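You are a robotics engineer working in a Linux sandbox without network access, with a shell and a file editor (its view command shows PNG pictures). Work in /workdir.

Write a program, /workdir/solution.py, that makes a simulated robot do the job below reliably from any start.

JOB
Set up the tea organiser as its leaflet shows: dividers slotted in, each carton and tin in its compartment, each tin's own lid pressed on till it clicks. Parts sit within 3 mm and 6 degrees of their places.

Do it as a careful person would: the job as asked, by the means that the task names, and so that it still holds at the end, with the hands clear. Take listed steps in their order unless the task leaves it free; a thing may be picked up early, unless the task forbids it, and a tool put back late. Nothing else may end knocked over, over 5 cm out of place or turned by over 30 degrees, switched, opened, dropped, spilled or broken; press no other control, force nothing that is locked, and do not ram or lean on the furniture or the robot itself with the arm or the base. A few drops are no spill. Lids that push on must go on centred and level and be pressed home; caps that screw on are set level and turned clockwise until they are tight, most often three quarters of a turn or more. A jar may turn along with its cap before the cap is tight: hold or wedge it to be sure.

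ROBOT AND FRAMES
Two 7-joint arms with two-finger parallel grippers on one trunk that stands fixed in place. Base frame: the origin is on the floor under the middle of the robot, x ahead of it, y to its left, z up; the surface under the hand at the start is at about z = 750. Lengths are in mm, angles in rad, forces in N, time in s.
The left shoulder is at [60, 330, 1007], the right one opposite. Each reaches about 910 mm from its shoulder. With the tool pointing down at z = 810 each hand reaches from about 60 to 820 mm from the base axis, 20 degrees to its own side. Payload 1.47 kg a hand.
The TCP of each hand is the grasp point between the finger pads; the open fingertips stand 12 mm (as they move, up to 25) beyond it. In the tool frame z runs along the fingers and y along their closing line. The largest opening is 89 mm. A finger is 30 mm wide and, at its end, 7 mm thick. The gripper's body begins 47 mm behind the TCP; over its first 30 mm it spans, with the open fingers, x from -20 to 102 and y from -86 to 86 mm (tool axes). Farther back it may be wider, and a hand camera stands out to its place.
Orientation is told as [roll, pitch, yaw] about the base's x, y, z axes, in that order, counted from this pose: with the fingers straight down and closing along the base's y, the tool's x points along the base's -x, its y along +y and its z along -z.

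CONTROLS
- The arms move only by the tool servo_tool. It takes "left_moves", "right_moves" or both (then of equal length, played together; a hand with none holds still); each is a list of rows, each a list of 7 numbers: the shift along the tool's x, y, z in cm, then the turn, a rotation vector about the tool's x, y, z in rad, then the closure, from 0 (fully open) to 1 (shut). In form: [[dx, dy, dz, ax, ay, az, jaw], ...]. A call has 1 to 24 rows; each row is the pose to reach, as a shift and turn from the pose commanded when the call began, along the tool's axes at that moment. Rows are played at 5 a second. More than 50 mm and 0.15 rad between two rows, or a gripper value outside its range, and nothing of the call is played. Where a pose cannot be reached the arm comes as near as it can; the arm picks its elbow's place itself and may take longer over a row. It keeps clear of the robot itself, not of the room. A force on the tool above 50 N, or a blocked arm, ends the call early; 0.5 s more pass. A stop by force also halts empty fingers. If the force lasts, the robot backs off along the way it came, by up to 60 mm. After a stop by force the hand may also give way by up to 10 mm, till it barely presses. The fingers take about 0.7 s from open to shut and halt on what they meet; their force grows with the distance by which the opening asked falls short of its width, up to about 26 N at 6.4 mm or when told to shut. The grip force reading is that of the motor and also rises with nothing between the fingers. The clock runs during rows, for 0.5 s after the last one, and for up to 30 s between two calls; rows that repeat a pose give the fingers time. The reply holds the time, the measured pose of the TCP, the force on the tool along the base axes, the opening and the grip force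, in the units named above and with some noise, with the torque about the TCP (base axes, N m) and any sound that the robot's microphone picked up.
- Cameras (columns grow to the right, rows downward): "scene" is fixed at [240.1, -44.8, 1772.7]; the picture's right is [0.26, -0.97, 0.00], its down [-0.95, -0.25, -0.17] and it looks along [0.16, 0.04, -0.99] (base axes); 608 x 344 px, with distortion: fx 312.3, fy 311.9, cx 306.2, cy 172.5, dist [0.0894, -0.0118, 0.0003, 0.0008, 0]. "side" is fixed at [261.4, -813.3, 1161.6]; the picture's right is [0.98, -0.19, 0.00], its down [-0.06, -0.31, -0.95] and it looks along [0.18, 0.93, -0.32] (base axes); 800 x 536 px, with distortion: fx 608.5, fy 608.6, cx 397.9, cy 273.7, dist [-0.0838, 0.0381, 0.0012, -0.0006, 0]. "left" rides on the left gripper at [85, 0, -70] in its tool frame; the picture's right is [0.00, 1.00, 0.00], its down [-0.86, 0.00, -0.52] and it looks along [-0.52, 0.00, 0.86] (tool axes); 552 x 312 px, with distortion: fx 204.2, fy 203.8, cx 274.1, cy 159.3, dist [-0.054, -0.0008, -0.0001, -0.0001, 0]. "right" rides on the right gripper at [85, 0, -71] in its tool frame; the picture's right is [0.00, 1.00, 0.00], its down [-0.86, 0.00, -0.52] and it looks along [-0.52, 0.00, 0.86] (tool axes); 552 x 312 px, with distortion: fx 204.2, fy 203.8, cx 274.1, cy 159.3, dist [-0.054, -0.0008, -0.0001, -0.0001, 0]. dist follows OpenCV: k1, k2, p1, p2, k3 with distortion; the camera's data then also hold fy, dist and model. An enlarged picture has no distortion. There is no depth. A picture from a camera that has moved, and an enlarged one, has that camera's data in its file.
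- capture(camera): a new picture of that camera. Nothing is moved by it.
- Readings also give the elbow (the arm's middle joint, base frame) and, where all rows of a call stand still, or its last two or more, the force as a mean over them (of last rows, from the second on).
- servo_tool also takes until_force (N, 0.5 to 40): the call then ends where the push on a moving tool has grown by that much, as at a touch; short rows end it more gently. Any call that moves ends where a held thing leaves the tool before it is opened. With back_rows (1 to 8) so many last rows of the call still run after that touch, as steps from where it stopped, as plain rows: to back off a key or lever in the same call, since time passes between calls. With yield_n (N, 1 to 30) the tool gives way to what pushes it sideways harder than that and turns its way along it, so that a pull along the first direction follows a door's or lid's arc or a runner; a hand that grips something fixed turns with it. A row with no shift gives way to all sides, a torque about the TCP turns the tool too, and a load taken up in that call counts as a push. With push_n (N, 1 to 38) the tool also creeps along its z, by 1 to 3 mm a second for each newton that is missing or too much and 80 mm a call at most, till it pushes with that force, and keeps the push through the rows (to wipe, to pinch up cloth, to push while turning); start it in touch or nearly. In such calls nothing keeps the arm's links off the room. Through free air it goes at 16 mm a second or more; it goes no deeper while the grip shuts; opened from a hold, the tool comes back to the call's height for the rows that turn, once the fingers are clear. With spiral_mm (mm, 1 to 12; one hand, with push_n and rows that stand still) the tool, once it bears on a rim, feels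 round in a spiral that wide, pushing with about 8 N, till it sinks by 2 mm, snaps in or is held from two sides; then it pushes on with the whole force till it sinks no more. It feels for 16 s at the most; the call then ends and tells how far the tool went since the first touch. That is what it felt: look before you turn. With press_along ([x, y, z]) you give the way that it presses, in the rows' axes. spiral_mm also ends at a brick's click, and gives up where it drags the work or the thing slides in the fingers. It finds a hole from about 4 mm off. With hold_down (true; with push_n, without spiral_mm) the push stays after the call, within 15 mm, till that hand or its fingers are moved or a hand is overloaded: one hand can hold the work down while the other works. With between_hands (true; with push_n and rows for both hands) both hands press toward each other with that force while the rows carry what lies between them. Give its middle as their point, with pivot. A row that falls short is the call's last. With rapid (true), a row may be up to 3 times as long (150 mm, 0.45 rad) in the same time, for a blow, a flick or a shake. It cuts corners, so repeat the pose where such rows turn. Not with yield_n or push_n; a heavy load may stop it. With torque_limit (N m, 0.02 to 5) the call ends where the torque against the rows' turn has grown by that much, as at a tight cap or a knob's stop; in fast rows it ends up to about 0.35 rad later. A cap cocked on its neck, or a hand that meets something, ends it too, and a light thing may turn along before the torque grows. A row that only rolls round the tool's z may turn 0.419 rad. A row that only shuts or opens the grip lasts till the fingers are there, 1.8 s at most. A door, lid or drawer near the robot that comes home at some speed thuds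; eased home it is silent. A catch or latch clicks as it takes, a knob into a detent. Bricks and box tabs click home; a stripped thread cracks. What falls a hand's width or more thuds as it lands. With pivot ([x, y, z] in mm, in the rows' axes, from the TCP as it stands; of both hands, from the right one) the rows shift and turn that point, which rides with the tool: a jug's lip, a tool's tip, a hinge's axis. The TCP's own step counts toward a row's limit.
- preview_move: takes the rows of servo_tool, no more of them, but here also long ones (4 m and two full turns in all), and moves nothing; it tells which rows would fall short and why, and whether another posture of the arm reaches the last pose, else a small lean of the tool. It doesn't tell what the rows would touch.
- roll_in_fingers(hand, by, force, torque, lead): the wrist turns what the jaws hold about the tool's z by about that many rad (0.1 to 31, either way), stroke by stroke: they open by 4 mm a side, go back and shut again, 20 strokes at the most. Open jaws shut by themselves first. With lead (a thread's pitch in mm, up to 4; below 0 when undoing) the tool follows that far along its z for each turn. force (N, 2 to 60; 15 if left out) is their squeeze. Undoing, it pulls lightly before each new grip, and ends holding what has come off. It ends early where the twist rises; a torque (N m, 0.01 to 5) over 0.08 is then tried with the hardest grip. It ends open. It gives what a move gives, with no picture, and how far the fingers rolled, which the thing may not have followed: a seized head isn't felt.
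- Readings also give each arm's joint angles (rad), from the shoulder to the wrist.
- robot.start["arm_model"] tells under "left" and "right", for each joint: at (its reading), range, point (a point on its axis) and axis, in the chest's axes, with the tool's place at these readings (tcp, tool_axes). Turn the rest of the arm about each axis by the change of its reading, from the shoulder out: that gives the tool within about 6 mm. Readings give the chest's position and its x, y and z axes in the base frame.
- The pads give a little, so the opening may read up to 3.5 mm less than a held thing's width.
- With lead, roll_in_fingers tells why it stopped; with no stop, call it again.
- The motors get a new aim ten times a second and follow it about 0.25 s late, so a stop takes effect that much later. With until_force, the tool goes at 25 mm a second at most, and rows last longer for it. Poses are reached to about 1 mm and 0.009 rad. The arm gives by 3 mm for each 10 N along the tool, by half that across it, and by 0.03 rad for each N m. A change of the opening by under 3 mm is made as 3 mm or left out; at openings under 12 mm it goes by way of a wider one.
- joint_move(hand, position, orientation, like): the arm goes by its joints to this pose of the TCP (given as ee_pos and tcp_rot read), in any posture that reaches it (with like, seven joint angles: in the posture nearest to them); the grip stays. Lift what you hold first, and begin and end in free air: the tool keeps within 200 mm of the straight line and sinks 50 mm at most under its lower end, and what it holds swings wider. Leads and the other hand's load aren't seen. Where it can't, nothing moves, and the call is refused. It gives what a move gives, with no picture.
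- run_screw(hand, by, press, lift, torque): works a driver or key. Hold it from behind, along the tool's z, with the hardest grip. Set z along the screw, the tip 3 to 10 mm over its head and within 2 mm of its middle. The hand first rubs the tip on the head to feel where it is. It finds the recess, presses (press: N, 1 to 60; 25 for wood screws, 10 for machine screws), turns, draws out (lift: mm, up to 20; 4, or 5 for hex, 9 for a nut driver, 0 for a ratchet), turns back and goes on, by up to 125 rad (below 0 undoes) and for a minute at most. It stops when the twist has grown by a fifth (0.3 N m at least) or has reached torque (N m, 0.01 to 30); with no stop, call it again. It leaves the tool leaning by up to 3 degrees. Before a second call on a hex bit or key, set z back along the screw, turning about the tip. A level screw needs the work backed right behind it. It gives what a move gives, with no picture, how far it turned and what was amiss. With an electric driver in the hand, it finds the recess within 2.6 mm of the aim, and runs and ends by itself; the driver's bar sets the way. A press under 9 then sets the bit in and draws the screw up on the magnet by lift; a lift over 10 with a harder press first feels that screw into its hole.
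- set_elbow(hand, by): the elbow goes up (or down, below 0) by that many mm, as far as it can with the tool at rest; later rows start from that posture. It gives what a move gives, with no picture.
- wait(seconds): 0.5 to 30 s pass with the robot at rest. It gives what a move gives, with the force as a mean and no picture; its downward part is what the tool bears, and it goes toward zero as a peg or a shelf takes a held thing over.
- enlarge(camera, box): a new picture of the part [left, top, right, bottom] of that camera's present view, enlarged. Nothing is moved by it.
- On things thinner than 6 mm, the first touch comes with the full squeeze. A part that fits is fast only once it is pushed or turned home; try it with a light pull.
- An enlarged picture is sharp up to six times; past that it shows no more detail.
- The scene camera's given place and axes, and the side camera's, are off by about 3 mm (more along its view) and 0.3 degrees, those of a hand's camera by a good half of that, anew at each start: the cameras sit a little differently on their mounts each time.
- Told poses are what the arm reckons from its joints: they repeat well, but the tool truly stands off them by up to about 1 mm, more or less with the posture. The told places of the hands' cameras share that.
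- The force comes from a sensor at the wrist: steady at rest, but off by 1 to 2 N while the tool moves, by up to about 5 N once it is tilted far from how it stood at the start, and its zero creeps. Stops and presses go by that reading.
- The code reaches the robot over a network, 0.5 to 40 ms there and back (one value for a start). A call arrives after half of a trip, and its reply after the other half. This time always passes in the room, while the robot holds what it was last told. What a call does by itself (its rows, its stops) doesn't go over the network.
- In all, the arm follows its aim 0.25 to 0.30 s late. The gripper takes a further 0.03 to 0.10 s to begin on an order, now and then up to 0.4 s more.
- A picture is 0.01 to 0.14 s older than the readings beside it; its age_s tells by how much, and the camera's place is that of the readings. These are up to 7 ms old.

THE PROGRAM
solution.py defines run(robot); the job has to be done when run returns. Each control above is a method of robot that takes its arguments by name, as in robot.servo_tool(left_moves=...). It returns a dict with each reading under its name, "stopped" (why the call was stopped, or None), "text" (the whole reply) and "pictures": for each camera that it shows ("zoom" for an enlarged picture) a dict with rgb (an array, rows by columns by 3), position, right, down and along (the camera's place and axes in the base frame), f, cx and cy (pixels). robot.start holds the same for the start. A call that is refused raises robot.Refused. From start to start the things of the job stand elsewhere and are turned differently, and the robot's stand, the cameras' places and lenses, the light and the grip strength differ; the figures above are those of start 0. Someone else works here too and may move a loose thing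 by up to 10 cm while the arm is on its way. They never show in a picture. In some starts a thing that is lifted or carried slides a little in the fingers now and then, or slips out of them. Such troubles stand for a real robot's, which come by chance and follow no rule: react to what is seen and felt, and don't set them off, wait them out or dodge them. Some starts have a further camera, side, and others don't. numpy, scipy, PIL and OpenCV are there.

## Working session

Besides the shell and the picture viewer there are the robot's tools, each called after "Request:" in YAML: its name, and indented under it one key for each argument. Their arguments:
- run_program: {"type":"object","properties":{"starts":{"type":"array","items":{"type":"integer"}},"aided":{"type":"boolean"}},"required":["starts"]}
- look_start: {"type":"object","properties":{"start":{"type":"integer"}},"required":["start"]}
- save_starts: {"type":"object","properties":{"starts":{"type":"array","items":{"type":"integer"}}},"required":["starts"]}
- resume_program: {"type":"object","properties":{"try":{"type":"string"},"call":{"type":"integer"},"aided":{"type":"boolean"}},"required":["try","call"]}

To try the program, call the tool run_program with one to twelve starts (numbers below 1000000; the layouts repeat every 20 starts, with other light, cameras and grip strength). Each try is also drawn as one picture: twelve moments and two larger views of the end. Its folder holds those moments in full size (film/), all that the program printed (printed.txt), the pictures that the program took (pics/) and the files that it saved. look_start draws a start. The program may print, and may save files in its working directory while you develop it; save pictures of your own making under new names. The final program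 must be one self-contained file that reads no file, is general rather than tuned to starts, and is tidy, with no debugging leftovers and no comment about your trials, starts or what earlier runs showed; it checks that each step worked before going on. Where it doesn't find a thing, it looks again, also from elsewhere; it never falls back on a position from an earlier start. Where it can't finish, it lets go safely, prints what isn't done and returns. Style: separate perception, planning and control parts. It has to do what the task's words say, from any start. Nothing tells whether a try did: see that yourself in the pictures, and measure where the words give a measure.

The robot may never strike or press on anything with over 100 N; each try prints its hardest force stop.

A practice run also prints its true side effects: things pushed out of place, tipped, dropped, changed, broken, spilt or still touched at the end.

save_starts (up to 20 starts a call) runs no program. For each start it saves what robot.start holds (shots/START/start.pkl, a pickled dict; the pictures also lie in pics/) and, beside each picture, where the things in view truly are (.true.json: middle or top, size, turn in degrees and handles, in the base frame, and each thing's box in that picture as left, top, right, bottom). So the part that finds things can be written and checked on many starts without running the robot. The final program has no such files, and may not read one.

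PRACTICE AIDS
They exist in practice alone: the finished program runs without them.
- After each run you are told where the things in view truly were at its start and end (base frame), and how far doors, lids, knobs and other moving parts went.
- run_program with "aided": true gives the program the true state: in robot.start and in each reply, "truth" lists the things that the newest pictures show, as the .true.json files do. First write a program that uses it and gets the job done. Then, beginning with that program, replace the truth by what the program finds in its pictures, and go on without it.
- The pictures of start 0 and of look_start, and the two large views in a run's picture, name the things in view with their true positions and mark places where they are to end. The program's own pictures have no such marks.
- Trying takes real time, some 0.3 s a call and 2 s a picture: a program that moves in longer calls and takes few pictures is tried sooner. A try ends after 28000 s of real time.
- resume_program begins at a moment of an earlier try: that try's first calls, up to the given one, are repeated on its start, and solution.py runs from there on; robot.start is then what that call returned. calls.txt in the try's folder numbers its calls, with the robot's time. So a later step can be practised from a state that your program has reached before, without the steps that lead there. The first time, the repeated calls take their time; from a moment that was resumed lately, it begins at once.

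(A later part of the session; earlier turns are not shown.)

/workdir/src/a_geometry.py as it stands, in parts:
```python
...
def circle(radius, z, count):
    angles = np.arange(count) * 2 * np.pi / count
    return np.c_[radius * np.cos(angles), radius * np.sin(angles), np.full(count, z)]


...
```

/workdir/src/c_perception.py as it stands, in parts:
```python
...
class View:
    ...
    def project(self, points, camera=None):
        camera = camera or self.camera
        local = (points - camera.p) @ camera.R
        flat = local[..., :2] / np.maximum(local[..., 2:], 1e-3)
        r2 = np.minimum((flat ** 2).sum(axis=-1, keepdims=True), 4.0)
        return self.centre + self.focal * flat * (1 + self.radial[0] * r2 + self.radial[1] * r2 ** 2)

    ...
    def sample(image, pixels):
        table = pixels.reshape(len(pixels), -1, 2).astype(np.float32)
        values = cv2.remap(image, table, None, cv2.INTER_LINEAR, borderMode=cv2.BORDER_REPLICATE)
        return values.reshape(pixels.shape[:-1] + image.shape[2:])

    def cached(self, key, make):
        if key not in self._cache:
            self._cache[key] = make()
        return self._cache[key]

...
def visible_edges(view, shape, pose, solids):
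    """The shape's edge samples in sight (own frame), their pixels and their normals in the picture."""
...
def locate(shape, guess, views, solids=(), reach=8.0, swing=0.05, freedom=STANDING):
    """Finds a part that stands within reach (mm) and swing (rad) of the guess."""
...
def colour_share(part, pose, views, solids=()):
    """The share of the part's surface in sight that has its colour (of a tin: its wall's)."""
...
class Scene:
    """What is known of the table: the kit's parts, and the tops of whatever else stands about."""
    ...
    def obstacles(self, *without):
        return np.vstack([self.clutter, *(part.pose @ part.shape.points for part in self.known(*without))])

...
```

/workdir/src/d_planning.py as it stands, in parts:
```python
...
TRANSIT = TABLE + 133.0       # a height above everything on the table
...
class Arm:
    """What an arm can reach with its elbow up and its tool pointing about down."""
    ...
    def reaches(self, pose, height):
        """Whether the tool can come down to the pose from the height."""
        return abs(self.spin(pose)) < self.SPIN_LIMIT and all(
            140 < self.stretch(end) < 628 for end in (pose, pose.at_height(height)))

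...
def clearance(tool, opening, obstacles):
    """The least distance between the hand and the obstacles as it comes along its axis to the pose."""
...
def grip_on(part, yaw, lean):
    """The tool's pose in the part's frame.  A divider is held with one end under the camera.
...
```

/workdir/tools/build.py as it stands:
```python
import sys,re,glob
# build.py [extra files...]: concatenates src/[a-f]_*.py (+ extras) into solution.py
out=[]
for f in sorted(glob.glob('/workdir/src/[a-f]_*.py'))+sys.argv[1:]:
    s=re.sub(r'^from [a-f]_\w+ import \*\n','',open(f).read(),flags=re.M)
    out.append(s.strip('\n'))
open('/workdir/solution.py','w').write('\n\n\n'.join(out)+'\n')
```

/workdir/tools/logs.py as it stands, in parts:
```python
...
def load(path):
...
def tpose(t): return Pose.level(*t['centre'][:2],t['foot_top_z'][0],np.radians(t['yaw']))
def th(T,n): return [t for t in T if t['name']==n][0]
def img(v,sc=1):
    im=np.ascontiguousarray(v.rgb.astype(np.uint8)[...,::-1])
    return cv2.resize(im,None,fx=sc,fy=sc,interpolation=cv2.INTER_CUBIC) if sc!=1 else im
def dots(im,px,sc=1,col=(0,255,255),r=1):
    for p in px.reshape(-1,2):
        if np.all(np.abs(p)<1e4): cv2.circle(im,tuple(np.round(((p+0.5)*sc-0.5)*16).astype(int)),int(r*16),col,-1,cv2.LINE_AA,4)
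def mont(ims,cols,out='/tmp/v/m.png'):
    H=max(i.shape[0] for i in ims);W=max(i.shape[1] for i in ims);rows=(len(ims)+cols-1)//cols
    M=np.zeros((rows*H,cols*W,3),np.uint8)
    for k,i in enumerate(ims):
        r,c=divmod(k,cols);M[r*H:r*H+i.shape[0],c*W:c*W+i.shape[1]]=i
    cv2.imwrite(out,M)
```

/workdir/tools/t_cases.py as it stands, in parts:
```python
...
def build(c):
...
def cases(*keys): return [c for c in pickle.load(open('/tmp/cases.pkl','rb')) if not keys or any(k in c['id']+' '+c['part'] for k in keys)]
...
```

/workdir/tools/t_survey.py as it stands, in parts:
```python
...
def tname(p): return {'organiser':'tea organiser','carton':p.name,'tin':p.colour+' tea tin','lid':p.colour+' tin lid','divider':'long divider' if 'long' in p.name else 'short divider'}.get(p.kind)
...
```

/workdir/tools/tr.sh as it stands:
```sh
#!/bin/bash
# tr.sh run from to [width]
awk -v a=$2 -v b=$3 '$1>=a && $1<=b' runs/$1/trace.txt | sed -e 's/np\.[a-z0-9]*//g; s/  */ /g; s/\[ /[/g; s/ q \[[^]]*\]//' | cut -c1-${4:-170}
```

View /tmp/v/m.png

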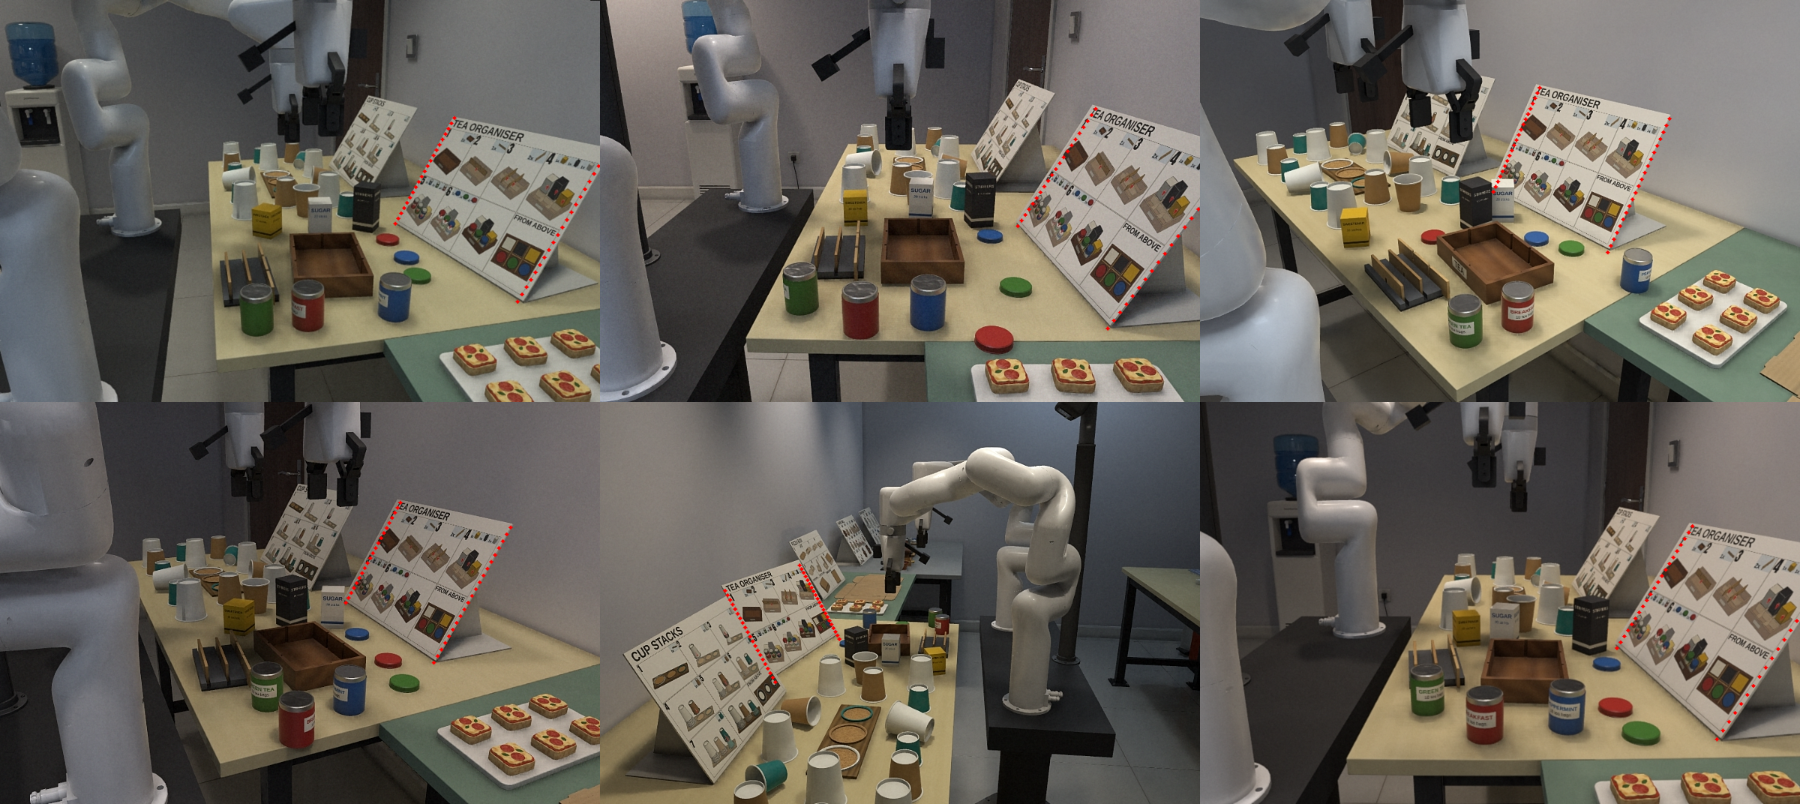

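```bash
cd /workdir && python3 tools/t_plan2.py | tr '\n' ';' | cut -c1-1800 && python3 tools/build.py tools/x_debug.py
```

```text
0 L15/8 L15/15 L15/15 R12/6 R15/1 R15/3 R11/2 L15/2 R15/2;1 L14/8 L15/15 L15/15(0.12) R15/6 R15/1 R15/3 R15/2 R15/7(0.12) L15/7(0.12);2 L15/8 L15/15 L15/15 R15/7 R15/1 R15/3 R15/2 R15/7(0.12) L15/2;3 L15/8 L15/15 L15/15 R15/6 R15/1 R15/3 R15/2 R15/2 L15/2;4 L15/8 L15/15 L15/15 R15/6 R15/1 R15/3 R15/2 L14/2 L15/2;5 L13/8 L15/15 L15/15 R15/6 R15/1 R15/3 R15/2 R15/2 L13/2;6 L15/8 L15/15 R15/15 R15/6 R15/1 R15/3 R15/2 L12/2 L14/2;7 L15/8 L15/15 L15/15 R15/6 R15/1 R15/3 R15/2(0.12) L12/2 L15/7(0.12);9 L15/8 L15/15 L15/15 R15/6 R15/1 R15/3 R15/2 R12/2 R15/2;11 L15/8 L15/15 L15/15 R15/6 R15/1 R15/3 R15/2 R15/5(0.22) L15/2;12 L15/8 L15/15 L15/15 R15/12 R15/1 R15/1 R15/2 R15/2 L15/2;13 L15/8 L15/15 L15/15 R15/6 R15/1 R15/3 R15/2 R15/2 R13/2;15 L10/8 L15/15 L15/15 R15/6 R15/1 R15/3 R15/2 R15/2 L13/2;18 L15/8 L15/15 L15/15 R15/6 R15/1 R15/3 R15/2 R10/2 R15/2;23 L15/8 L15/15 L15/15 R15/6 R15/1 R15/3 R15/2 R15/2 L15/2;26 L15/8 L15/15 R15/15 R15/6 R15/1 R15/3 R15/2 L12/2 L12/2;27 L15/8 L15/15 L15/15 R15/6 R15/1 R15/3 R14/2(0.12) L12/2 L15/7(0.12);30 L15/8 L12/15 L15/15 R15/6 R15/1 R15/3 R15/2 L12/2 L5/2;31 L15/8 L15/15 L15/15 R15/6 R15/1 R15/3 R15/2 R15/5(0.22) L15/2;33 L15/8 L15/15 L15/15 R15/6 R15/1 R15/3 R15/2 R15/2 R13/2;
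```

Request:
run_program:
  starts: [30,31,21,22,47,37]
  aided: true

```text
start 30: the program ran to its end; ended at 437 s after 241 calls; force stops 0; side effects: none; picture: runs/029_start30/film.png
truly, at the start (base frame, mm): tea organiser middle [503.0, 50.0, 771.0], turned -90.0 degrees; long divider middle [381.0, 78.0, 772.0], turned -99.0 degrees; short divider middle [312.0, 89.0, 772.0], turned -99.0 degrees; short divider middle [347.0, 83.0, 772.0], turned -99.0 degrees; red tea tin middle [406.0, -118.0, 783.0], turned 38.0 degrees; green tea tin middle [541.0, -114.0, 783.0], turned -104.0 degrees; blue tea tin middle [531.0, -202.0, 783.0], turned 140.0 degrees; sugar carton middle [645.0, 257.0, 794.0], turned 103.0 degrees; stirrer carton middle [545.0, 235.0, 806.0], turned -66.0 degrees; sweetener carton middle [329.0, 227.0, 784.0], turned -179.0 degrees; red tin lid middle [637.0, 140.0, 755.0], turned -92.0 degrees; green tin lid middle [668.0, -169.0, 755.0], turned -110.0 degrees; blue tin lid middle [630.0, 58.0, 755.0], turned 71.0 degrees; large paper cup middle [343.0, 390.0, 796.0], turned -43.0 degrees; divider stand middle [347.0, 83.0, 757.0], turned -99.0 degrees; medium paper cup middle [503.0, 365.0, 789.0], turned -70.0 degrees
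truly, at the end (base frame, mm): tea organiser middle [503.0, 50.0, 771.0], turned -90.0 degrees; long divider middle [503.0, 49.0, 774.0], turned -90.0 degrees; short divider middle [503.0, 17.0, 774.0], turned -180.0 degrees; short divider middle [503.0, 82.0, 774.0], turned -180.0 degrees; red tea tin middle [406.0, -118.0, 783.0], turned 38.0 degrees; green tea tin middle [541.0, -114.0, 783.0], turned -104.0 degrees; blue tea tin middle [531.0, -202.0, 783.0], turned 140.0 degrees; sugar carton middle [652.0, 258.0, 794.0], turned 105.0 degrees; stirrer carton middle [545.0, 235.0, 806.0], turned -66.0 degrees; sweetener carton middle [536.0, -16.0, 790.0], turned 180.0 degrees; red tin lid middle [637.0, 140.0, 755.0], turned -92.0 degrees; green tin lid middle [668.0, -169.0, 755.0], turned -110.0 degrees; blue tin lid middle [630.0, 58.0, 755.0], turned 71.0 degrees; large paper cup middle [343.0, 390.0, 796.0], turned -43.0 degrees; small paper cup middle [338.0, 510.0, 780.0], turned -43.0 degrees; medium paper cup middle [463.0, 460.0, 789.0], turned -43.0 degrees
truly, parts that move: pizza box right front ear turns from 90 (shut) to 0 (open) degrees: -0 at the start, -0 to -0 on the way, -0 at the end
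Stopped (sugar carton: the fingers cannot get at it). Not done: sugar carton, stirrer carton, green tin, red tin, blue tin, green lid, red lid, blue lid.
OFF red tea tin [233.  -64.5  -6. ] 128.0
OFF green tea tin [164.   70.5  -6. ] 14.0
OFF blue tea tin [187.   60.5  -6. ] 130.0
OFF sugar carton [-143.   116.5   -6. ] 15.0
OFF stirrer carton [-185.     9.5   -6. ] 24.0
OFF red tin lid [-25.  166.5 -64. ] 2.061477023291994e-17
OFF green tin lid [219.  197.5 -64. ] 2.167416386917155e-15
OFF blue tin lid [-73.  159.5 -64. ] 6.023175372597432e-15
GRADE n 12 worst 301.8 mm 130 deg
160 t257 sugar carton it slipped out of the fingers
169 t0 sugar carton the fingers cannot get at it
176 t0 sugar carton the fingers cannot get at it
183 t0 sugar carton the fingers cannot get at it
190 t0 sugar carton the fingers cannot get at it
calls 240 setbacks 12 real 350

start 31: the program ran to its end; ended at 624 s after 389 calls; force stops 0; side effects: none; picture: runs/029_start31/film.png
truly, at the start (base frame, mm): tea organiser middle [565.0, 52.0, 771.0], turned -89.0 degrees; long divider middle [438.0, 60.0, 772.0], turned -92.0 degrees; short divider middle [368.0, 63.0, 772.0], turned -92.0 degrees; short divider middle [403.0, 61.0, 772.0], turned -92.0 degrees; red tea tin middle [461.0, -110.0, 783.0], turned -94.0 degrees; green tea tin middle [371.0, -134.0, 783.0], turned -111.0 degrees; blue tea tin middle [558.0, -128.0, 783.0], turned -139.0 degrees; sugar carton middle [471.0, 214.0, 794.0], turned -31.0 degrees; stirrer carton middle [578.0, 225.0, 806.0], turned -144.0 degrees; sweetener carton middle [374.0, 254.0, 784.0], turned 9.0 degrees; red tin lid middle [718.0, -1.0, 755.0], turned -59.0 degrees; green tin lid middle [682.0, -128.0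, 755.0], turned -74.0 degrees; blue tin lid middle [709.0, 242.0, 755.0], turned 28.0 degrees; large paper cup middle [393.0, 390.0, 796.0], turned -43.0 degrees; medium paper cup middle [553.0, 365.0, 789.0], turned -70.0 degrees; divider stand middle [403.0, 61.0, 757.0], turned -92.0 degrees
truly, at the end (base frame, mm): tea organiser middle [565.0, 52.0, 771.0], turned -89.0 degrees; long divider middle [566.0, 52.0, 774.0], turned -89.0 degrees; short divider middle [567.0, 20.0, 774.0], turned 1.0 degrees; short divider middle [565.0, 84.0, 774.0], turned 1.0 degrees; red tea tin middle [533.0, 115.0, 789.0], turned -90.0 degrees; green tea tin middle [533.0, 50.0, 789.0], turned -88.0 degrees; blue tea tin middle [535.0, -14.0, 789.0], turned -90.0 degrees; sugar carton middle [596.0, 117.0, 800.0], turned 1.0 degrees; stirrer carton middle [599.0, 51.0, 812.0], turned -179.0 degrees; sweetener carton middle [600.0, -13.0, 790.0], turned 1.0 degrees; red tin lid middle [533.0, 115.0, 819.0], turned 40.0 degrees; green tin lid middle [533.0, 50.0, 819.0], turned -50.0 degrees; blue tin lid middle [535.0, -14.0, 819.0], turned -1.0 degrees; large paper cup middle [393.0, 390.0, 796.0], turned -43.0 degrees; small paper cup middle [388.0, 510.0, 780.0], turned -43.0 degrees; medium paper cup middle [513.0, 460.0, 789.0], turned -43.0 degrees
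truly, parts that move: pizza box right front ear turns from 90 (shut) to 0 (open) degrees: -0 at the start, -0 to -0 on the way, -0 at the end
GRADE n 12 worst 2.2 mm 1 deg

calls 388 setbacks 0 real 392

start 21: the program ran to its end; ended at 633 s after 390 calls; force stops 0; side effects: none; picture: runs/029_start21/film.png
truly, at the start (base frame, mm): tea organiser middle [541.0, -5.0, 771.0], turned -91.0 degrees; long divider middle [421.0, -1.0, 772.0], turned -95.0 degrees; short divider middle [351.0, 5.0, 772.0], turned -95.0 degrees; short divider middle [386.0, 2.0, 772.0], turned -95.0 degrees; red tea tin middle [464.0, -177.0, 783.0], turned -50.0 degrees; green tea tin middle [375.0, -176.0, 783.0], turned 131.0 degrees; blue tea tin middle [567.0, -198.0, 783.0], turned -113.0 degrees; sugar carton middle [521.0, 168.0, 794.0], turned 111.0 degrees; stirrer carton middle [714.0, 187.0, 806.0], turned 94.0 degrees; sweetener carton middle [427.0, 225.0, 784.0], turned -127.0 degrees; red tin lid middle [694.0, -50.0, 755.0], turned -104.0 degrees; green tin lid middle [666.0, -161.0, 755.0], turned -109.0 degrees; blue tin lid middle [685.0, 46.0, 755.0], turned -8.0 degrees; large paper cup middle [393.0, 340.0, 796.0], turned -43.0 degrees; medium paper cup middle [553.0, 315.0, 789.0], turned -70.0 degrees; medium paper cup middle [513.0, 410.0, 789.0], turned -43.0 degrees
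truly, at the end (base frame, mm): tea organiser middle [541.0, -6.0, 771.0], turned -91.0 degrees; long divider middle [541.0, -6.0, 774.0], turned -91.0 degrees; short divider middle [540.0, -39.0, 774.0], turned 179.0 degrees; short divider middle [542.0, 27.0, 774.0], turned 179.0 degrees; red tea tin middle [510.0, 60.0, 789.0], turned -89.0 degrees; green tea tin middle [510.0, -5.0, 789.0], turned -89.0 degrees; blue tea tin middle [508.0, -70.0, 789.0], turned -90.0 degrees; sugar carton middle [574.0, 58.0, 800.0], turned 90.0 degrees; stirrer carton middle [574.0, -7.0, 812.0], turned -1.0 degrees; sweetener carton middle [572.0, -72.0, 790.0], turned 179.0 degrees; red tin lid middle [510.0, 60.0, 819.0], turned -53.0 degrees; green tin lid middle [510.0, -5.0, 819.0], turned -87.0 degrees; blue tin lid middle [508.0, -70.0, 819.0], turned -137.0 degrees; small paper cup middle [388.0, 460.0, 780.0], turned -43.0 degrees; large paper cup middle [393.0, 340.0, 796.0], turned -43.0 degrees; large paper cup middle [393.0, 595.0, 783.0], turned 47.0 degrees
GRADE n 12 worst 1.6 mm 2 deg
161 t0 sugar carton it is not where it was seen
calls 389 setbacks 1 real 396

start 22: the program ran to its end; ended at 669 s after 424 calls; force stops 0; side effects: none; picture: runs/029_start22/film.png
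truly, at the start (base frame, mm): tea organiser middle [526.0, 31.0, 771.0], turned -96.0 degrees; long divider middle [410.0, 5.0, 772.0], turned -92.0 degrees; short divider middle [340.0, 7.0, 772.0], turned -92.0 degrees; short divider middle [375.0, 6.0, 772.0], turned -92.0 degrees; red tea tin middle [480.0, -159.0, 783.0], turned 94.0 degrees; green tea tin middle [369.0, -147.0, 783.0], turned -56.0 degrees; blue tea tin middle [638.0, -185.0, 783.0], turned -25.0 degrees; sugar carton middle [702.0, 191.0, 794.0], turned -129.0 degrees; stirrer carton middle [622.0, 204.0, 806.0], turned 85.0 degrees; sweetener carton middle [390.0, 187.0, 784.0], turned 144.0 degrees; red tin lid middle [694.0, -41.0, 755.0], turned -60.0 degrees; green tin lid middle [410.0, -247.0, 755.0], turned -6.0 degrees; blue tin lid middle [679.0, 80.0, 755.0], turned -143.0 degrees; large paper cup middle [393.0, 340.0, 796.0], turned -43.0 degrees; medium paper cup middle [553.0, 315.0, 789.0], turned -70.0 degrees; divider stand middle [375.0, 6.0, 757.0], turned -92.0 degrees
truly, at the end (base frame, mm): tea organiser middle [527.0, 31.0, 771.0], turned -96.0 degrees; long divider middle [527.0, 31.0, 774.0], turned -96.0 degrees; short divider middle [524.0, -1.0, 774.0], turned -6.0 degrees; short divider middle [531.0, 64.0, 774.0], turned -6.0 degrees; red tea tin middle [503.0, 99.0, 789.0], turned -99.0 degrees; green tea tin middle [494.0, 33.0, 789.0], turned -95.0 degrees; blue tea tin middle [487.0, -30.0, 789.0], turned -95.0 degrees; sugar carton middle [567.0, 92.0, 800.0], turned 174.0 degrees; stirrer carton middle [560.0, 26.0, 812.0], turned 83.0 degrees; sweetener carton middle [553.0, -37.0, 790.0], turned 174.0 degrees; red tin lid middle [503.0, 99.0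, 819.0], turned 1.0 degrees; green tin lid middle [494.0, 33.0, 819.0], turned 18.0 degrees; blue tin lid middle [487.0, -30.0, 819.0], turned -156.0 degrees; small paper cup middle [388.0, 460.0, 780.0], turned -43.0 degrees; large paper cup middle [393.0, 340.0, 796.0], turned -43.0 degrees; large paper cup middle [393.0, 595.0, 783.0], turned 47.0 degrees
GRADE n 12 worst 1.7 mm 3 deg

calls 423 setbacks 0 real 448

start 47: the program ran to its end; ended at 714 s after 444 calls; force stops 0; side effects: none; picture: runs/029_start47/film.png
truly, at the start (base frame, mm): tea organiser middle [536.0, -36.0, 771.0], turned -98.0 degrees; long divider middle [414.0, 21.0, 772.0], turned -93.0 degrees; short divider middle [344.0, 25.0, 772.0], turned -93.0 degrees; short divider middle [379.0, 23.0, 772.0], turned -93.0 degrees; red tea tin middle [459.0, -199.0, 783.0], turned -9.0 degrees; green tea tin middle [373.0, -177.0, 783.0], turned -72.0 degrees; blue tea tin middle [697.0, -250.0, 783.0], turned 23.0 degrees; sugar carton middle [695.0, 130.0, 794.0], turned 142.0 degrees; stirrer carton middle [613.0, 123.0, 806.0], turned -92.0 degrees; sweetener carton middle [377.0, 231.0, 784.0], turned 61.0 degrees; red tin lid middle [511.0, 139.0, 755.0], turned -141.0 degrees; green tin lid middle [706.0, -83.0, 755.0], turned -82.0 degrees; blue tin lid middle [679.0, -5.0, 755.0], turned -89.0 degrees; divider stand middle [379.0, 23.0, 757.0], turned -93.0 degrees; large paper cup middle [393.0, 340.0, 796.0], turned -43.0 degrees; medium paper cup middle [553.0, 315.0, 789.0], turned -70.0 degrees
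truly, at the end (base frame, mm): tea organiser middle [536.0, -36.0, 771.0], turned -98.0 degrees; long divider middle [536.0, -36.0, 774.0], turned -98.0 degrees; short divider middle [532.0, -69.0, 774.0], turned -8.0 degrees; short divider middle [541.0, -4.0, 774.0], turned -8.0 degrees; red tea tin middle [514.0, 34.0, 789.0], turned -99.0 degrees; green tea tin middle [504.0, -31.0, 789.0], turned -98.0 degrees; blue tea tin middle [494.0, -96.0, 789.0], turned -94.0 degrees; sugar carton middle [578.0, 24.0, 800.0], turned 172.0 degrees; stirrer carton middle [568.0, -41.0, 812.0], turned -98.0 degrees; sweetener carton middle [560.0, -105.0, 790.0], turned 82.0 degrees; red tin lid middle [514.0, 34.0, 819.0], turned -158.0 degrees; green tin lid middle [504.0, -31.0, 819.0], turned -52.0 degrees; blue tin lid middle [494.0, -96.0, 819.0], turned 142.0 degrees; small paper cup middle [388.0, 460.0, 780.0], turned -43.0 degrees; large paper cup middle [393.0, 340.0, 796.0], turned -43.0 degrees; large paper cup middle [393.0, 595.0, 783.0], turned 47.0 degrees
OFF blue tea tin [ 0.3 -0.7  0. ] 4.0
GRADE n 12 worst 1.6 mm 4 deg

calls 443 setbacks 0 real 467

start 37: the program ran to its end; ended at 753 s after 449 calls; force stops 0; side effects: none; picture: runs/029_start37/film.png
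truly, at the start (base frame, mm): tea organiser middle [502.0, -65.0, 771.0], turned -89.0 degrees; long divider middle [369.0, -82.0, 772.0], turned -78.0 degrees; short divider middle [301.0, -96.0, 772.0], turned -78.0 degrees; short divider middle [335.0, -89.0, 772.0], turned -78.0 degrees; red tea tin middle [406.0, -231.0, 783.0], turned 85.0 degrees; green tea tin middle [299.0, -234.0, 783.0], turned -96.0 degrees; blue tea tin middle [509.0, -249.0, 783.0], turned 25.0 degrees; sugar carton middle [407.0, 92.0, 794.0], turned -180.0 degrees; stirrer carton middle [521.0, 129.0, 806.0], turned 53.0 degrees; sweetener carton middle [323.0, 182.0, 784.0], turned 97.0 degrees; red tin lid middle [635.0, -127.0, 755.0], turned -135.0 degrees; green tin lid middle [630.0, -228.0, 755.0], turned 166.0 degrees; blue tin lid middle [630.0, -32.0, 755.0], turned -88.0 degrees; medium paper cup middle [503.0, 265.0, 789.0], turned -70.0 degrees; large paper cup middle [343.0, 290.0, 796.0], turned -43.0 degrees; small paper cup middle [610.0, 240.0, 780.0], turned 98.0 degrees
truly, at the end (base frame, mm): tea organiser middle [502.0, -65.0, 771.0], turned -89.0 degrees; long divider middle [502.0, -65.0, 774.0], turned -89.0 degrees; short divider middle [503.0, -97.0, 774.0], turned -180.0 degrees; short divider middle [502.0, -33.0, 774.0], turned 1.0 degrees; red tea tin middle [470.0, -1.0, 789.0], turned -90.0 degrees; green tea tin middle [470.0, -66.0, 789.0], turned -89.0 degrees; blue tea tin middle [470.0, -132.0, 789.0], turned -90.0 degrees; sugar carton middle [534.0, 0.0, 800.0], turned -179.0 degrees; stirrer carton middle [535.0, -67.0, 812.0], turned 1.0 degrees; sweetener carton middle [535.0, -130.0, 790.0], turned 91.0 degrees; red tin lid middle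 [470.0, -1.0, 819.0], turned -132.0 degrees; green tin lid middle [470.0, -66.0, 819.0], turned -171.0 degrees; blue tin lid middle [470.0, -132.0, 819.0], turned -65.0 degrees; small paper cup middle [338.0, 410.0, 780.0], turned -43.0 degrees; large paper cup middle [343.0, 545.0, 783.0], turned 47.0 degrees; large paper cup middle [343.0, 290.0, 796.0], turned -43.0 degrees
OFF stirrer carton [2.6 0.5 0. ] 0.0
GRADE n 12 worst 2.6 mm 1 deg
178 t0 sugar carton it is not where it was seen
191 t0 sugar carton it is not where it was seen
204 t0 sugar carton it is not where it was seen
371 t0 red lid it is not where it was seen
380 t0 red lid it is not where it was seen
calls 448 setbacks 5 real 487
```

```bash
cd /workdir && tools/tr.sh 029_start30 148 170 200; cat > /tmp/t5.py <<'E'
import sys;sys.path.insert(0,'/workdir/tools')
from t_cases import *
from d_planning import *
cs=pickle.load(open('/workdir/runs/029_start30/cases.pkl','rb'))
c=cs[-1];c['views']=[]
S,p,_=build(c)
arms=[Arm(-1),Arm(1)]
def plot(S,name):
    im=np.full((720,900,3),255,np.uint8)
    ob=S.obstacles();ob=ob[np.argsort(ob[:,2])]
    for x,y,z in ob:
        h=int(np.clip((z-750)*2.2,0,255));cv2.circle(im,(int(500-y),int(890-x)),2,(255-h,80,h),-1)
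    cv2.imwrite(name,im)
plot(S,'/tmp/o.png')
ob=S.obstacles(p)
for lean in (0,.12,-.12,.22,-.22,.32,-.32):
    r=[]
    for yaw in np.arange(4)*np.pi/2:
        t=p.pose@grip_on(p,yaw,lean)
        r.append('%d%s'%(clearance(t,56.6,ob),''.join('RL'[a.side>0] for a in arms if a.reaches(t,TRANSIT+90))))
    print(lean,' '.join(r))
E
python3 /tmp/t5.py
```

```text
148 t238 s l 3 {'until_force': 4.0} [535.5, -14.5, 835.2] [-0.004, -0.007, 1.571] w 50.7 F [-0.2, 0.1, -0.5] [0.0, -0.05, 0.0] 
149 t241 s l 16 {'until_force': 3.0} [536.1, -15.0, 825.7] [-0.004, -0.005, 1.571] w 50.7 F [-0.3, 0.1, 0.6] [-0.04, -0.02, 0.0] stopped in row 12 (left hand): the force on the tool changed by as much
149 t241 put left -> None
150 t242 s l 2 [536.0, -14.9, 825.6] [-0.004, -0.005, 1.571] w 57.0 F [-0.2, 0.0, 0.1] [0.0, -0.03, 0.01] 
151 t244 s l 4 [535.9, -14.3, 949.0] [-0.004, -0.005, 1.571] w 57.0 F [0.0, 0.0, -0.4] [0.01, 0.0, 0.0] 
152 t0 sight sweetener carton(535.5 -15.4 756.0|0.2 t0.0) -> True
152 t0 bring_home sweetener carton(535.5 -15.4 756.0|0.2 t0.0) -> None
152 t0 plan_move sugar carton(646.3 257.5 750.0|13.6 t0.0) -> plan L w52 gap 5.0 grip(0.0 0.0 86.8|90.0 t180.0) dir[0. 0. -1.]
153 t246 j l 0 [645.8, 256.8, 949.3] [0.0, 0.004, 1.805] w 57.0 F [-0.1, 0.0, 0.0] [-0.01, -0.02, 0.0] 
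154 t0 sight sugar carton(645.4 257.6 750.0|13.7 t0.0) -> True
154 t0 watch left sugar carton(645.4 257.6 750.0|13.7 t0.0) -> 
155 t248 s l 2 [646.2, 258.0, 949.2] [0.0, 0.004, 1.807] w 61.4 F [-0.1, 0.1, 0.0] [-0.01, -0.02, 0.0] 
156 t252 s l 2 {'until_force': 4.0} [646.1, 257.4, 870.3] [0.0, 0.004, 1.805] w 61.4 F [-0.4, 0.0, -0.1] [0.0, -0.06, 0.0] 
157 t0 sight sugar carton(645.6 257.7 750.0|13.4 t0.0) -> True
157 t0 watch left sugar carton(645.6 257.7 750.0|13.4 t0.0) -> 
157 t0 misfit [-0.51 0.41 0. 0. -4. -0.44]
158 t254 s l 1 {'until_force': 4.0} [646.2, 257.3, 837.5] [0.0, 0.004, 1.805] w 61.4 F [-0.2, 0.1, 0.1] [-0.01, -0.03, 0.0] 
159 t255 s l 2 [646.2, 257.3, 837.8] [0.0, 0.004, 1.805] w 51.1 F [0.1, 0.2, 0.1] [-0.02, 0.0, 0.0] 
159 t255 take left sugar cartonNone -> None
160 t257 s l 24 [646.4, 257.1, 915.5] [0.0, 0.0, 1.805] w 0.0 F [-0.2, -0.1, 0.0] [0.01, -0.04, 0.0] stopped in row 6 (left hand): the held thing left the tool; the commanded pose is now the measured 
160 t257 put left SETBACK it slipped out of the fingers
160 t257 bring_home sugar cartonNone SETBACK it slipped out of the fingers
160 t257 MOVE FAILED sugar carton it slipped out of the fingers
161 t258 s l 2 [646.2, 257.5, 915.6] [0.001, 0.0, 1.805] w 57.0 F [-0.2, 0.0, -0.1] [0.0, -0.03, 0.0] 
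162 t260 s l 2 [646.7, 256.8, 948.9] [0.0, 0.0, 1.805] w 57.0 F [-0.2, 0.2, 0.0] [-0.03, -0.03, 0.0] 
162 t260 let_go left -> None
163 t261 s l 2 [646.7, 256.9, 948.9] [0.0, 0.0, 1.805] w 88.8 F [-0.3, 0.1, 0.0] [-0.01, -0.05, 0.0] 
164 t262 j l 0 [615.0, 218.1, 968.5] [-0.002, -0.002, 0.841] w 88.8 F [-0.4, 0.1, -0.1] [0.0, -0.06, -0.01] 
166 t265 j l 0 [695.1, 251.1, 969.6] [0.002, -0.002, 3.023] w 88.8 F [-0.1, 0.3, 0.0] [-0.03, -0.02, -0.01] 
168 t269 j l 0 [626.4, 303.8, 969.3] [0.0, 0.0, -1.087] w 88.8 F [-0.1, 0.0, 0.0] [0.0, -0.03, -0.01] 
169 t0 look_around left -> 
169 t0 sight organiser(503.7 49.3 750.0|-89.9 t0.0) -> True
169 t0 REFIND sugar carton(801.8 182.9 797.1|-166.4 t97.8) True in None 8s err [106.7 -82. -2.8] true [652.0, 258.0, 794.0] 105.0 0
169 t0 sight stirrer carton(545.1 234.7 750.0|24.5 t0.0) -> True
169 t0 sight red lid(637.7 139.6 750.0|-0.0 t0.0) -> True
169 t0 look_for sugar carton(801.8 182.9 797.1|-166.4 t97.8) -> None
169 t0 plan_rescue sugar carton(801.8 182.9 797.1|-166.4 t97.8) -> None
169 t0 rescue sugar carton(801.8 182.9 797.1|-166.4 t97.8) SETBACK the fingers cannot get at it
169 t0 MOVE FAILED sugar carton the fingers cannot get at it
170 t279 s l 2 [626.4, 303.8, 969.1] [0.0, 0.0, -1.087] w 88.8 F [-0.1, 0.0, -0.1] [0.0, -0.03, -0.01] 
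0 -46 -45 -46 -46
0.12 -46 -45 -45 -45
-0.12 -44 -43 -45 -45
0.22 -46 -45 -46 -46
-0.22 -45 -46 -46 -46
0.32 -46 -45 -46 -37
-0.32 -46 -46 -46 -46
```

View /tmp/o.png

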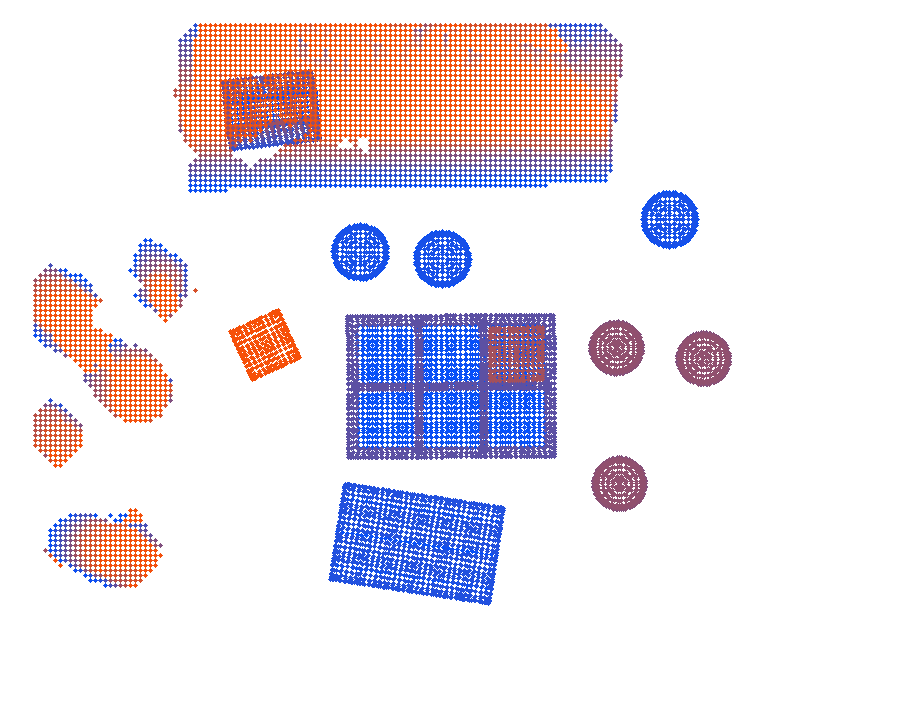

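```bash
cd /workdir && tools/tr.sh 029_start37 174 250 150 | grep -vE "^[0-9]+ t[0-9]+ j |look_around|SETBACK|bring_home|watch" | head -120
```

```text
175 t0 sight sugar carton(407.1 92.1 750.0|0.5 t0.0) -> True
176 t273 s l 2 [406.4, 91.1, 948.8] [0.0, 0.004, 0.018] w 61.6 F [-0.2, 0.1, -0.2] [-0.02, -0.04, 0.01] 
177 t276 s l 2 {'until_force': 4.0} [407.0, 91.8, 871.0] [0.0, 0.004, 0.018] w 61.6 F [0.1, -0.1, -0.2] [0.01, 0.01, 0.01] 
178 t0 sight sugar carton(407.1 92.1 750.0|0.5 t0.0) -> False
178 t0 MOVE FAILED sugar carton it is not where it was seen
179 t278 s l 3 [406.4, 92.2, 949.4] [-0.002, 0.004, 0.017] w 61.6 F [-0.1, 0.3, -0.3] [-0.05, -0.01, 0.01] 
180 t279 s l 2 [406.5, 92.2, 949.4] [-0.002, 0.004, 0.017] w 88.9 F [-0.1, 0.2, -0.3] [-0.03, -0.02, 0.0] 
186 t0 sight organiser(502.5 -65.6 750.0|-89.3 t0.0) -> True
186 t0 REFIND sugar carton(406.8 91.8 750.0|-89.6 t0.0) True in None 6s err [-0.2 -0.2 0. ] true [407.0, 92.0, 794.0] -180.0 0
186 t0 sight stirrer carton(521.5 128.6 750.0|-36.5 t0.0) -> True
186 t0 look_for sugar carton(406.8 91.8 750.0|-89.6 t0.0) -> None
186 t0 plan_move sugar carton(406.8 91.8 750.0|-89.6 t0.0) -> plan L w52 gap 5.0 grip(0.0 0.0 86.8|90.0 t180.0) dir[0. 0. -1.]
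188 t0 sight sugar carton(406.9 92.3 750.0|-89.5 t0.0) -> True
189 t301 s l 2 [406.7, 91.4, 948.6] [0.002, 0.002, 0.007] w 61.6 F [-0.1, 0.4, -0.2] [-0.06, -0.02, 0.0] 
190 t304 s l 2 {'until_force': 4.0} [407.3, 91.4, 871.0] [0.002, 0.002, 0.009] w 61.6 F [0.1, 0.2, -0.2] [-0.03, 0.0, 0.0] 
191 t0 sight sugar carton(406.9 92.3 750.0|-89.5 t0.0) -> False
191 t0 MOVE FAILED sugar carton it is not where it was seen
192 t306 s l 3 [407.2, 91.6, 948.9] [0.0, 0.0, 0.009] w 61.6 F [0.0, 0.4, -0.3] [-0.07, -0.01, 0.01] 
193 t307 s l 2 [407.1, 91.5, 948.9] [0.0, 0.0, 0.007] w 88.9 F [0.0, 0.4, -0.4] [-0.07, -0.01, 0.0] 
199 t0 sight organiser(502.6 -65.6 750.0|-89.4 t0.0) -> True
199 t0 REFIND sugar carton(406.7 92.0 750.0|0.5 t0.0) True in None 7s err [-0.3 0. 0. ] true [407.0, 92.0, 794.0] -180.0 0
199 t0 sight stirrer carton(521.7 128.7 750.0|-36.4 t0.0) -> True
199 t0 look_for sugar carton(406.7 92.0 750.0|0.5 t0.0) -> None
199 t0 plan_move sugar carton(406.7 92.0 750.0|0.5 t0.0) -> plan L w52 gap 5.0 grip(0.0 0.0 86.8|-0.0 t180.0) dir[0. 0. -1.]
201 t0 sight sugar carton(407.2 92.0 750.0|0.5 t0.0) -> True
202 t330 s l 2 [407.1, 91.6, 948.9] [0.002, 0.002, 0.009] w 61.6 F [-0.1, 0.5, -0.2] [-0.06, -0.01, 0.0] 
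203 t333 s l 2 {'until_force': 4.0} [406.3, 91.8, 871.3] [0.002, 0.002, 0.009] w 61.6 F [0.0, 0.6, -0.1] [-0.09, -0.01, 0.01] 
204 t0 sight sugar carton(407.2 92.0 750.0|0.5 t0.0) -> False
204 t0 MOVE FAILED sugar carton it is not where it was seen
205 t335 s l 3 [406.9, 92.1, 948.9] [0.0, 0.0, 0.01] w 61.6 F [-0.2, 0.5, -0.2] [-0.07, -0.03, 0.0] 
206 t336 s l 2 [406.9, 92.1, 948.9] [0.0, 0.002, 0.01] w 88.9 F [-0.2, 0.4, -0.2] [-0.07, -0.03, 0.0] 
212 t0 sight organiser(502.6 -65.8 750.0|-89.4 t0.0) -> True
212 t0 REFIND sugar carton(406.8 91.9 750.0|0.6 t0.0) True in None 8s err [-0.2 -0.1 0. ] true [407.0, 92.0, 794.0] -180.0 0
212 t0 sight stirrer carton(521.8 128.6 750.0|-36.5 t0.0) -> True
212 t0 look_for sugar carton(406.8 91.9 750.0|0.6 t0.0) -> None
212 t0 plan_move sugar carton(406.8 91.9 750.0|0.6 t0.0) -> plan L w52 gap 5.0 grip(0.0 0.0 86.8|90.0 t180.0) dir[0. 0. -1.]
214 t0 sight sugar carton(406.7 92.2 750.0|0.8 t0.0) -> True
215 t357 s l 2 [406.3, 91.5, 948.7] [0.0, -0.001, 1.583] w 61.6 F [-0.2, 0.3, -0.1] [-0.04, -0.02, 0.01] 
216 t361 s l 2 {'until_force': 4.0} [406.7, 92.1, 871.2] [0.0, -0.003, 1.583] w 61.6 F [-0.5, 0.3, -0.1] [-0.05, -0.07, 0.01] 
217 t0 sight sugar carton(406.9 92.4 750.0|0.3 t0.0) -> True
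217 t0 misfit [-0.15 -0.16 0. 0.01 3. 7.03]
218 t363 s l 1 {'until_force': 4.0} [406.7, 91.3, 836.4] [0.0, -0.003, 1.583] w 61.6 F [-0.5, 0.4, -0.3] [-0.05, -0.08, 0.01] 
219 t365 s l 2 [406.8, 91.4, 836.5] [0.0, -0.003, 1.583] w 51.1 F [-0.1, 0.3, -0.2] [-0.05, -0.04, 0.01] 
219 t365 take left sugar cartonNone -> None
220 t369 s l 20 [534.5, -1.6, 898.6] [0.0, -0.003, 1.583] w 51.1 F [-0.3, 0.5, -1.0] [-0.07, -0.06, 0.0] 
221 t0 locate_held -> fit(534.8 -0.8 811.7|-0.0 t0.0) s1.00 n72
221 t0 LOAD sugar carton change [0.1 -0.3 -0.5 0. -0. -0.3] err [-0.2 0.2 -0.3] tilt 0 0.0
222 t0 sight organiser(502.1 -65.4 750.0|-89.4 t0.0) -> True
222 t0 misfit [-0.82 0.83 0. -0.04 0. -10.31]
223 t371 s l 1 {'until_force': 4.0} [534.4, -1.5, 888.6] [0.002, -0.003, 1.583] w 51.1 F [-0.4, 0.3, -0.8] [-0.05, -0.07, 0.0] 
224 t0 locate_held -> fit(534.4 -0.7 801.1|0.5 t0.1) s0.96 n72
224 t0 LOAD sugar carton change [-0.1 0. -0.5 -0. -0. 0.5] err [0.5 0.3 -0.9] tilt 0 0.1
225 t0 sight organiser(502.2 -65.3 750.0|-89.4 t0.0) -> True
225 t0 misfit [-0.72 0.55 -0.88 1.98 -0.01 -2.78]
226 t372 s l 3 [533.6, -0.9, 889.6] [0.0, -0.001, 1.583] w 51.1 F [-0.3, 0.5, -1.0] [-0.07, -0.05, 0.0] 
227 t0 sight organiser(502.4 -65.5 750.0|-89.4 t0.0) -> True
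227 t0 misfit [0.1 -0.42 0.12 -0.01 -2.01 -2.41]
228 t374 s l 3 {'until_force': 4.0} [533.4, -1.2, 853.4] [0.0, -0.001, 1.583] w 51.1 F [-0.2, 0.3, -0.9] [-0.05, -0.04, 0.01] 
229 t377 s l 15 {'until_force': 3.0} [534.3, -0.8, 842.4] [0.0, -0.003, 1.583] w 51.1 F [-0.2, 0.2, 0.0] [-0.03, -0.02, 0.0] stopped in row 12 (left h
229 t377 put left -> None
230 t378 s l 2 [534.3, -0.8, 842.5] [0.0, -0.004, 1.592] w 56.6 F [-0.4, 0.2, -0.1] [-0.02, -0.05, 0.01] 
231 t380 s l 4 [533.2, -1.1, 948.9] [0.0, -0.002, 1.592] w 56.6 F [-0.4, 0.2, -0.2] [-0.02, -0.05, 0.0] 
232 t0 sight sugar carton(534.4 0.2 756.0|0.7 t0.0) -> True
232 t0 plan_move stirrer carton(521.8 128.6 750.0|-36.5 t0.0) -> plan L w52 gap 5.0 grip(0.0 0.0 110.8|180.0 t180.0) dir[0. 0. -1.]
234 t0 sight stirrer carton(520.7 128.9 750.0|-37.0 t0.0) -> True
235 t383 s l 2 [521.6, 128.7, 949.0] [0.0, 0.003, 2.508] w 62.4 F [-0.3, 0.4, -0.3] [-0.05, -0.04, 0.01] 
236 t386 s l 2 {'until_force': 4.0} [521.4, 128.1, 894.0] [0.0, 0.001, 2.508] w 62.4 F [-0.5, 0.3, -0.4] [-0.04, -0.07, 0.01] 
237 t0 sight stirrer carton(521.1 129.0 750.0|-36.9 t0.0) -> True
237 t0 misfit [-0.84 -0.57 0. -0.01 -1. 10.61]
238 t387 s l 3 [521.6, 129.6, 894.5] [0.002, -0.005, 2.498] w 62.4 F [-0.3, 0.4, 0.0] [-0.04, -0.05, 0.01] 
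238 t387 misfit [0.09 0.69 0. 2. 5. 0.62]
239 t388 s l 3 [521.6, 129.2, 894.6] [0.002, -0.005, 2.498] w 62.4 F [-0.2, 0.4, 0.0] [-0.06, -0.04, 0.01] 
239 t388 misfit [-0.14 0.37 0. 2. 5. 0.62]
240 t390 s l 1 {'until_force': 4.0} [521.3, 128.7, 860.8] [0.002, -0.005, 2.498] w 62.4 F [-0.4, 0.3, 0.1] [-0.05, -0.06, 0.0] 
241 t392 s l 2 [521.2, 128.7, 861.0] [0.0, -0.004, 2.498] w 50.7 F [-0.3, 0.3, 0.1] [-0.03, -0.04, 0.01] 
241 t392 take left stirrer cartonNone -> None
242 t397 s l 24 [535.3, -65.1, 975.2] [0.005, -0.003, 1.583] w 50.7 F [-0.1, 0.6, -0.8] [-0.08, -0.02, 0.0] 
243 t398 s l 1 [534.8, -65.2, 975.4] [0.003, -0.003, 1.583] w 50.7 F [-0.3, 0.4, -0.7] [-0.06, -0.04, 0.01] 
244 t0 locate_held -> fit(534.7 -65.6 864.8|-89.4 t0.1) s0.93 n84
244 t0 LOAD stirrer carton change [0.6 -0.2 0.2 -0. -0. -0.1] err [-0.3 0.5 0.8] tilt 0 0.1
245 t0 sight organiser(502.5 -65.6 750.0|-89.4 t0.0) -> True
245 t0 misfit [-0.15 -0.17 -0. 1. -2. 0.01]
246 t402 s l 5 {'until_force': 4.0} [534.8, -65.4, 912.1] [0.005, -0.003, 1.583] w 50.7 F [-0.2, 0.3, -0.9] [-0.04, -0.04, 0.0] 
247 t0 locate_held -> fit(534.2 -65.8 800.9|-88.3 t0.2) s0.95 n84
247 t0 LOAD stirrer carton change [-0.1 -0.2 -0.6 0. -0. 1.1] err [0.4 0.4 -0.1] tilt 0 0.2
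248 t0 sight organiser(502.3 -65.7 750.0|-89.4 t0.0) -> True
248 t0 misfit [-0.12 -0.24 -1.12 3.04 -2.13 19.75]
249 t404 s l 3 {'until_force': 4.0} [534.8, -65.9, 876.9] [0.005, -0.003, 1.583] w 50.7 F [-0.2, 0.4, -0.7] [-0.06, -0.03, 0.01] 
250 t406 s l 15 {'until_force': 3.0} [535.1, -65.9, 867.1] [0.003, -0.003, 1.583] w 50.7 F [-0.2, 0.4, 0.1] [-0.07, -0.07, 0.0] stopped in row 11 (lef
250 t406 put left -> None
```

```bash
cd /workdir && tools/tr.sh 029_start37 250 262 150 | grep -E "sight| s l "; cat > /tmp/t7.py <<'E'
import sys;sys.path.insert(0,'/workdir/tools')
from logs import *
from t_survey import tname
ims=[]
for run,call,name in (('029_start37',178,'sugar carton'),('029_start37',217,'sugar carton'),('029_start21',161,'sugar carton'),('029_start37',371,'red lid')):
    V,T=load(f'/workdir/runs/{run}/log.pkl');v=[v for v in V if v.call==call][0];del V
    S=Scene();p=[p for p in S.parts if p.name==name][0];p.pose=tpose(th(v.truth,tname(p)))
    f=locate(p.shape,p.pose,[v],(),8.0,16/p.shape.size[0]);print(call,f.pose.p-p.pose.p,f.support,f.count,colour_share(p,f.pose,[v]))
    m=v.project((f.pose@np.array([[0,0,p.shape.size[2]]])));print(v.sample(v.cached('raw',v.raw_tone)-v.table_tone,m),v.sample(v.rgb,m))
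    im=img(v,1.3);dots(im,visible_edges(v,p.shape,f.pose,())[1],1.3,(0,0,255),1.5);ims.append(im)
mont(ims,2)
E
python3 /tmp/t7.py
```

```text
250 t406 s l 15 {'until_force': 3.0} [535.1, -65.9, 867.1] [0.003, -0.003, 1.583] w 50.7 F [-0.2, 0.4, 0.1] [-0.07, -0.07, 0.0] stopped in row 11 (lef
251 t408 s l 2 [535.1, -66.0, 867.1] [0.003, -0.003, 1.583] w 56.9 F [-0.3, 0.5, -0.2] [-0.07, -0.04, 0.01] 
252 t409 s l 3 [534.2, -65.8, 949.4] [0.003, -0.002, 1.583] w 56.9 F [-0.4, 0.2, -0.4] [-0.04, -0.06, 0.01] 
253 t0 sight stirrer carton(534.7 -66.4 756.0|-89.3 t0.0) -> True
254 t410 s l 2 [534.2, -65.7, 949.1] [0.003, -0.003, 1.583] w 88.9 F [-0.3, 0.2, -0.3] [-0.04, -0.05, 0.01] 
260 t0 sight organiser(502.3 -65.5 750.0|-89.3 t0.0) -> True
260 t0 sight sweetener carton(535.1 -130.1 756.0|0.4 t0.0) -> True
260 t0 sight sugar carton(534.3 -0.5 756.0|0.6 t0.0) -> True
260 t0 sight stirrer carton(534.8 -67.0 756.0|-89.2 t0.0) -> True
178 [ 0.033 -0.071 -0.614] 0.981651376146789 109 0.14094920740106237
[[-0.046  0.193 -0.879]] [[57.336 56.273 51.336]]
217 [-0.143  0.358 -0.465] 0.9174311926605505 109 0.3394876733326172
[[-0.069  0.202 -0.596]] [[75.875 76.875 71.   ]]
161 [ 0.944  0.642 -0.536] 1.0 50 0.0
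[[-0.058  0.194 -0.549]] [[78.906 75.812 68.906]]
371 [-0.291 -0.677  0.618] 0.9834710743801653 121 0.16236810031806667
[[0.294 0.238 0.302]] [[207.07  146.562 142.07 ]]
```

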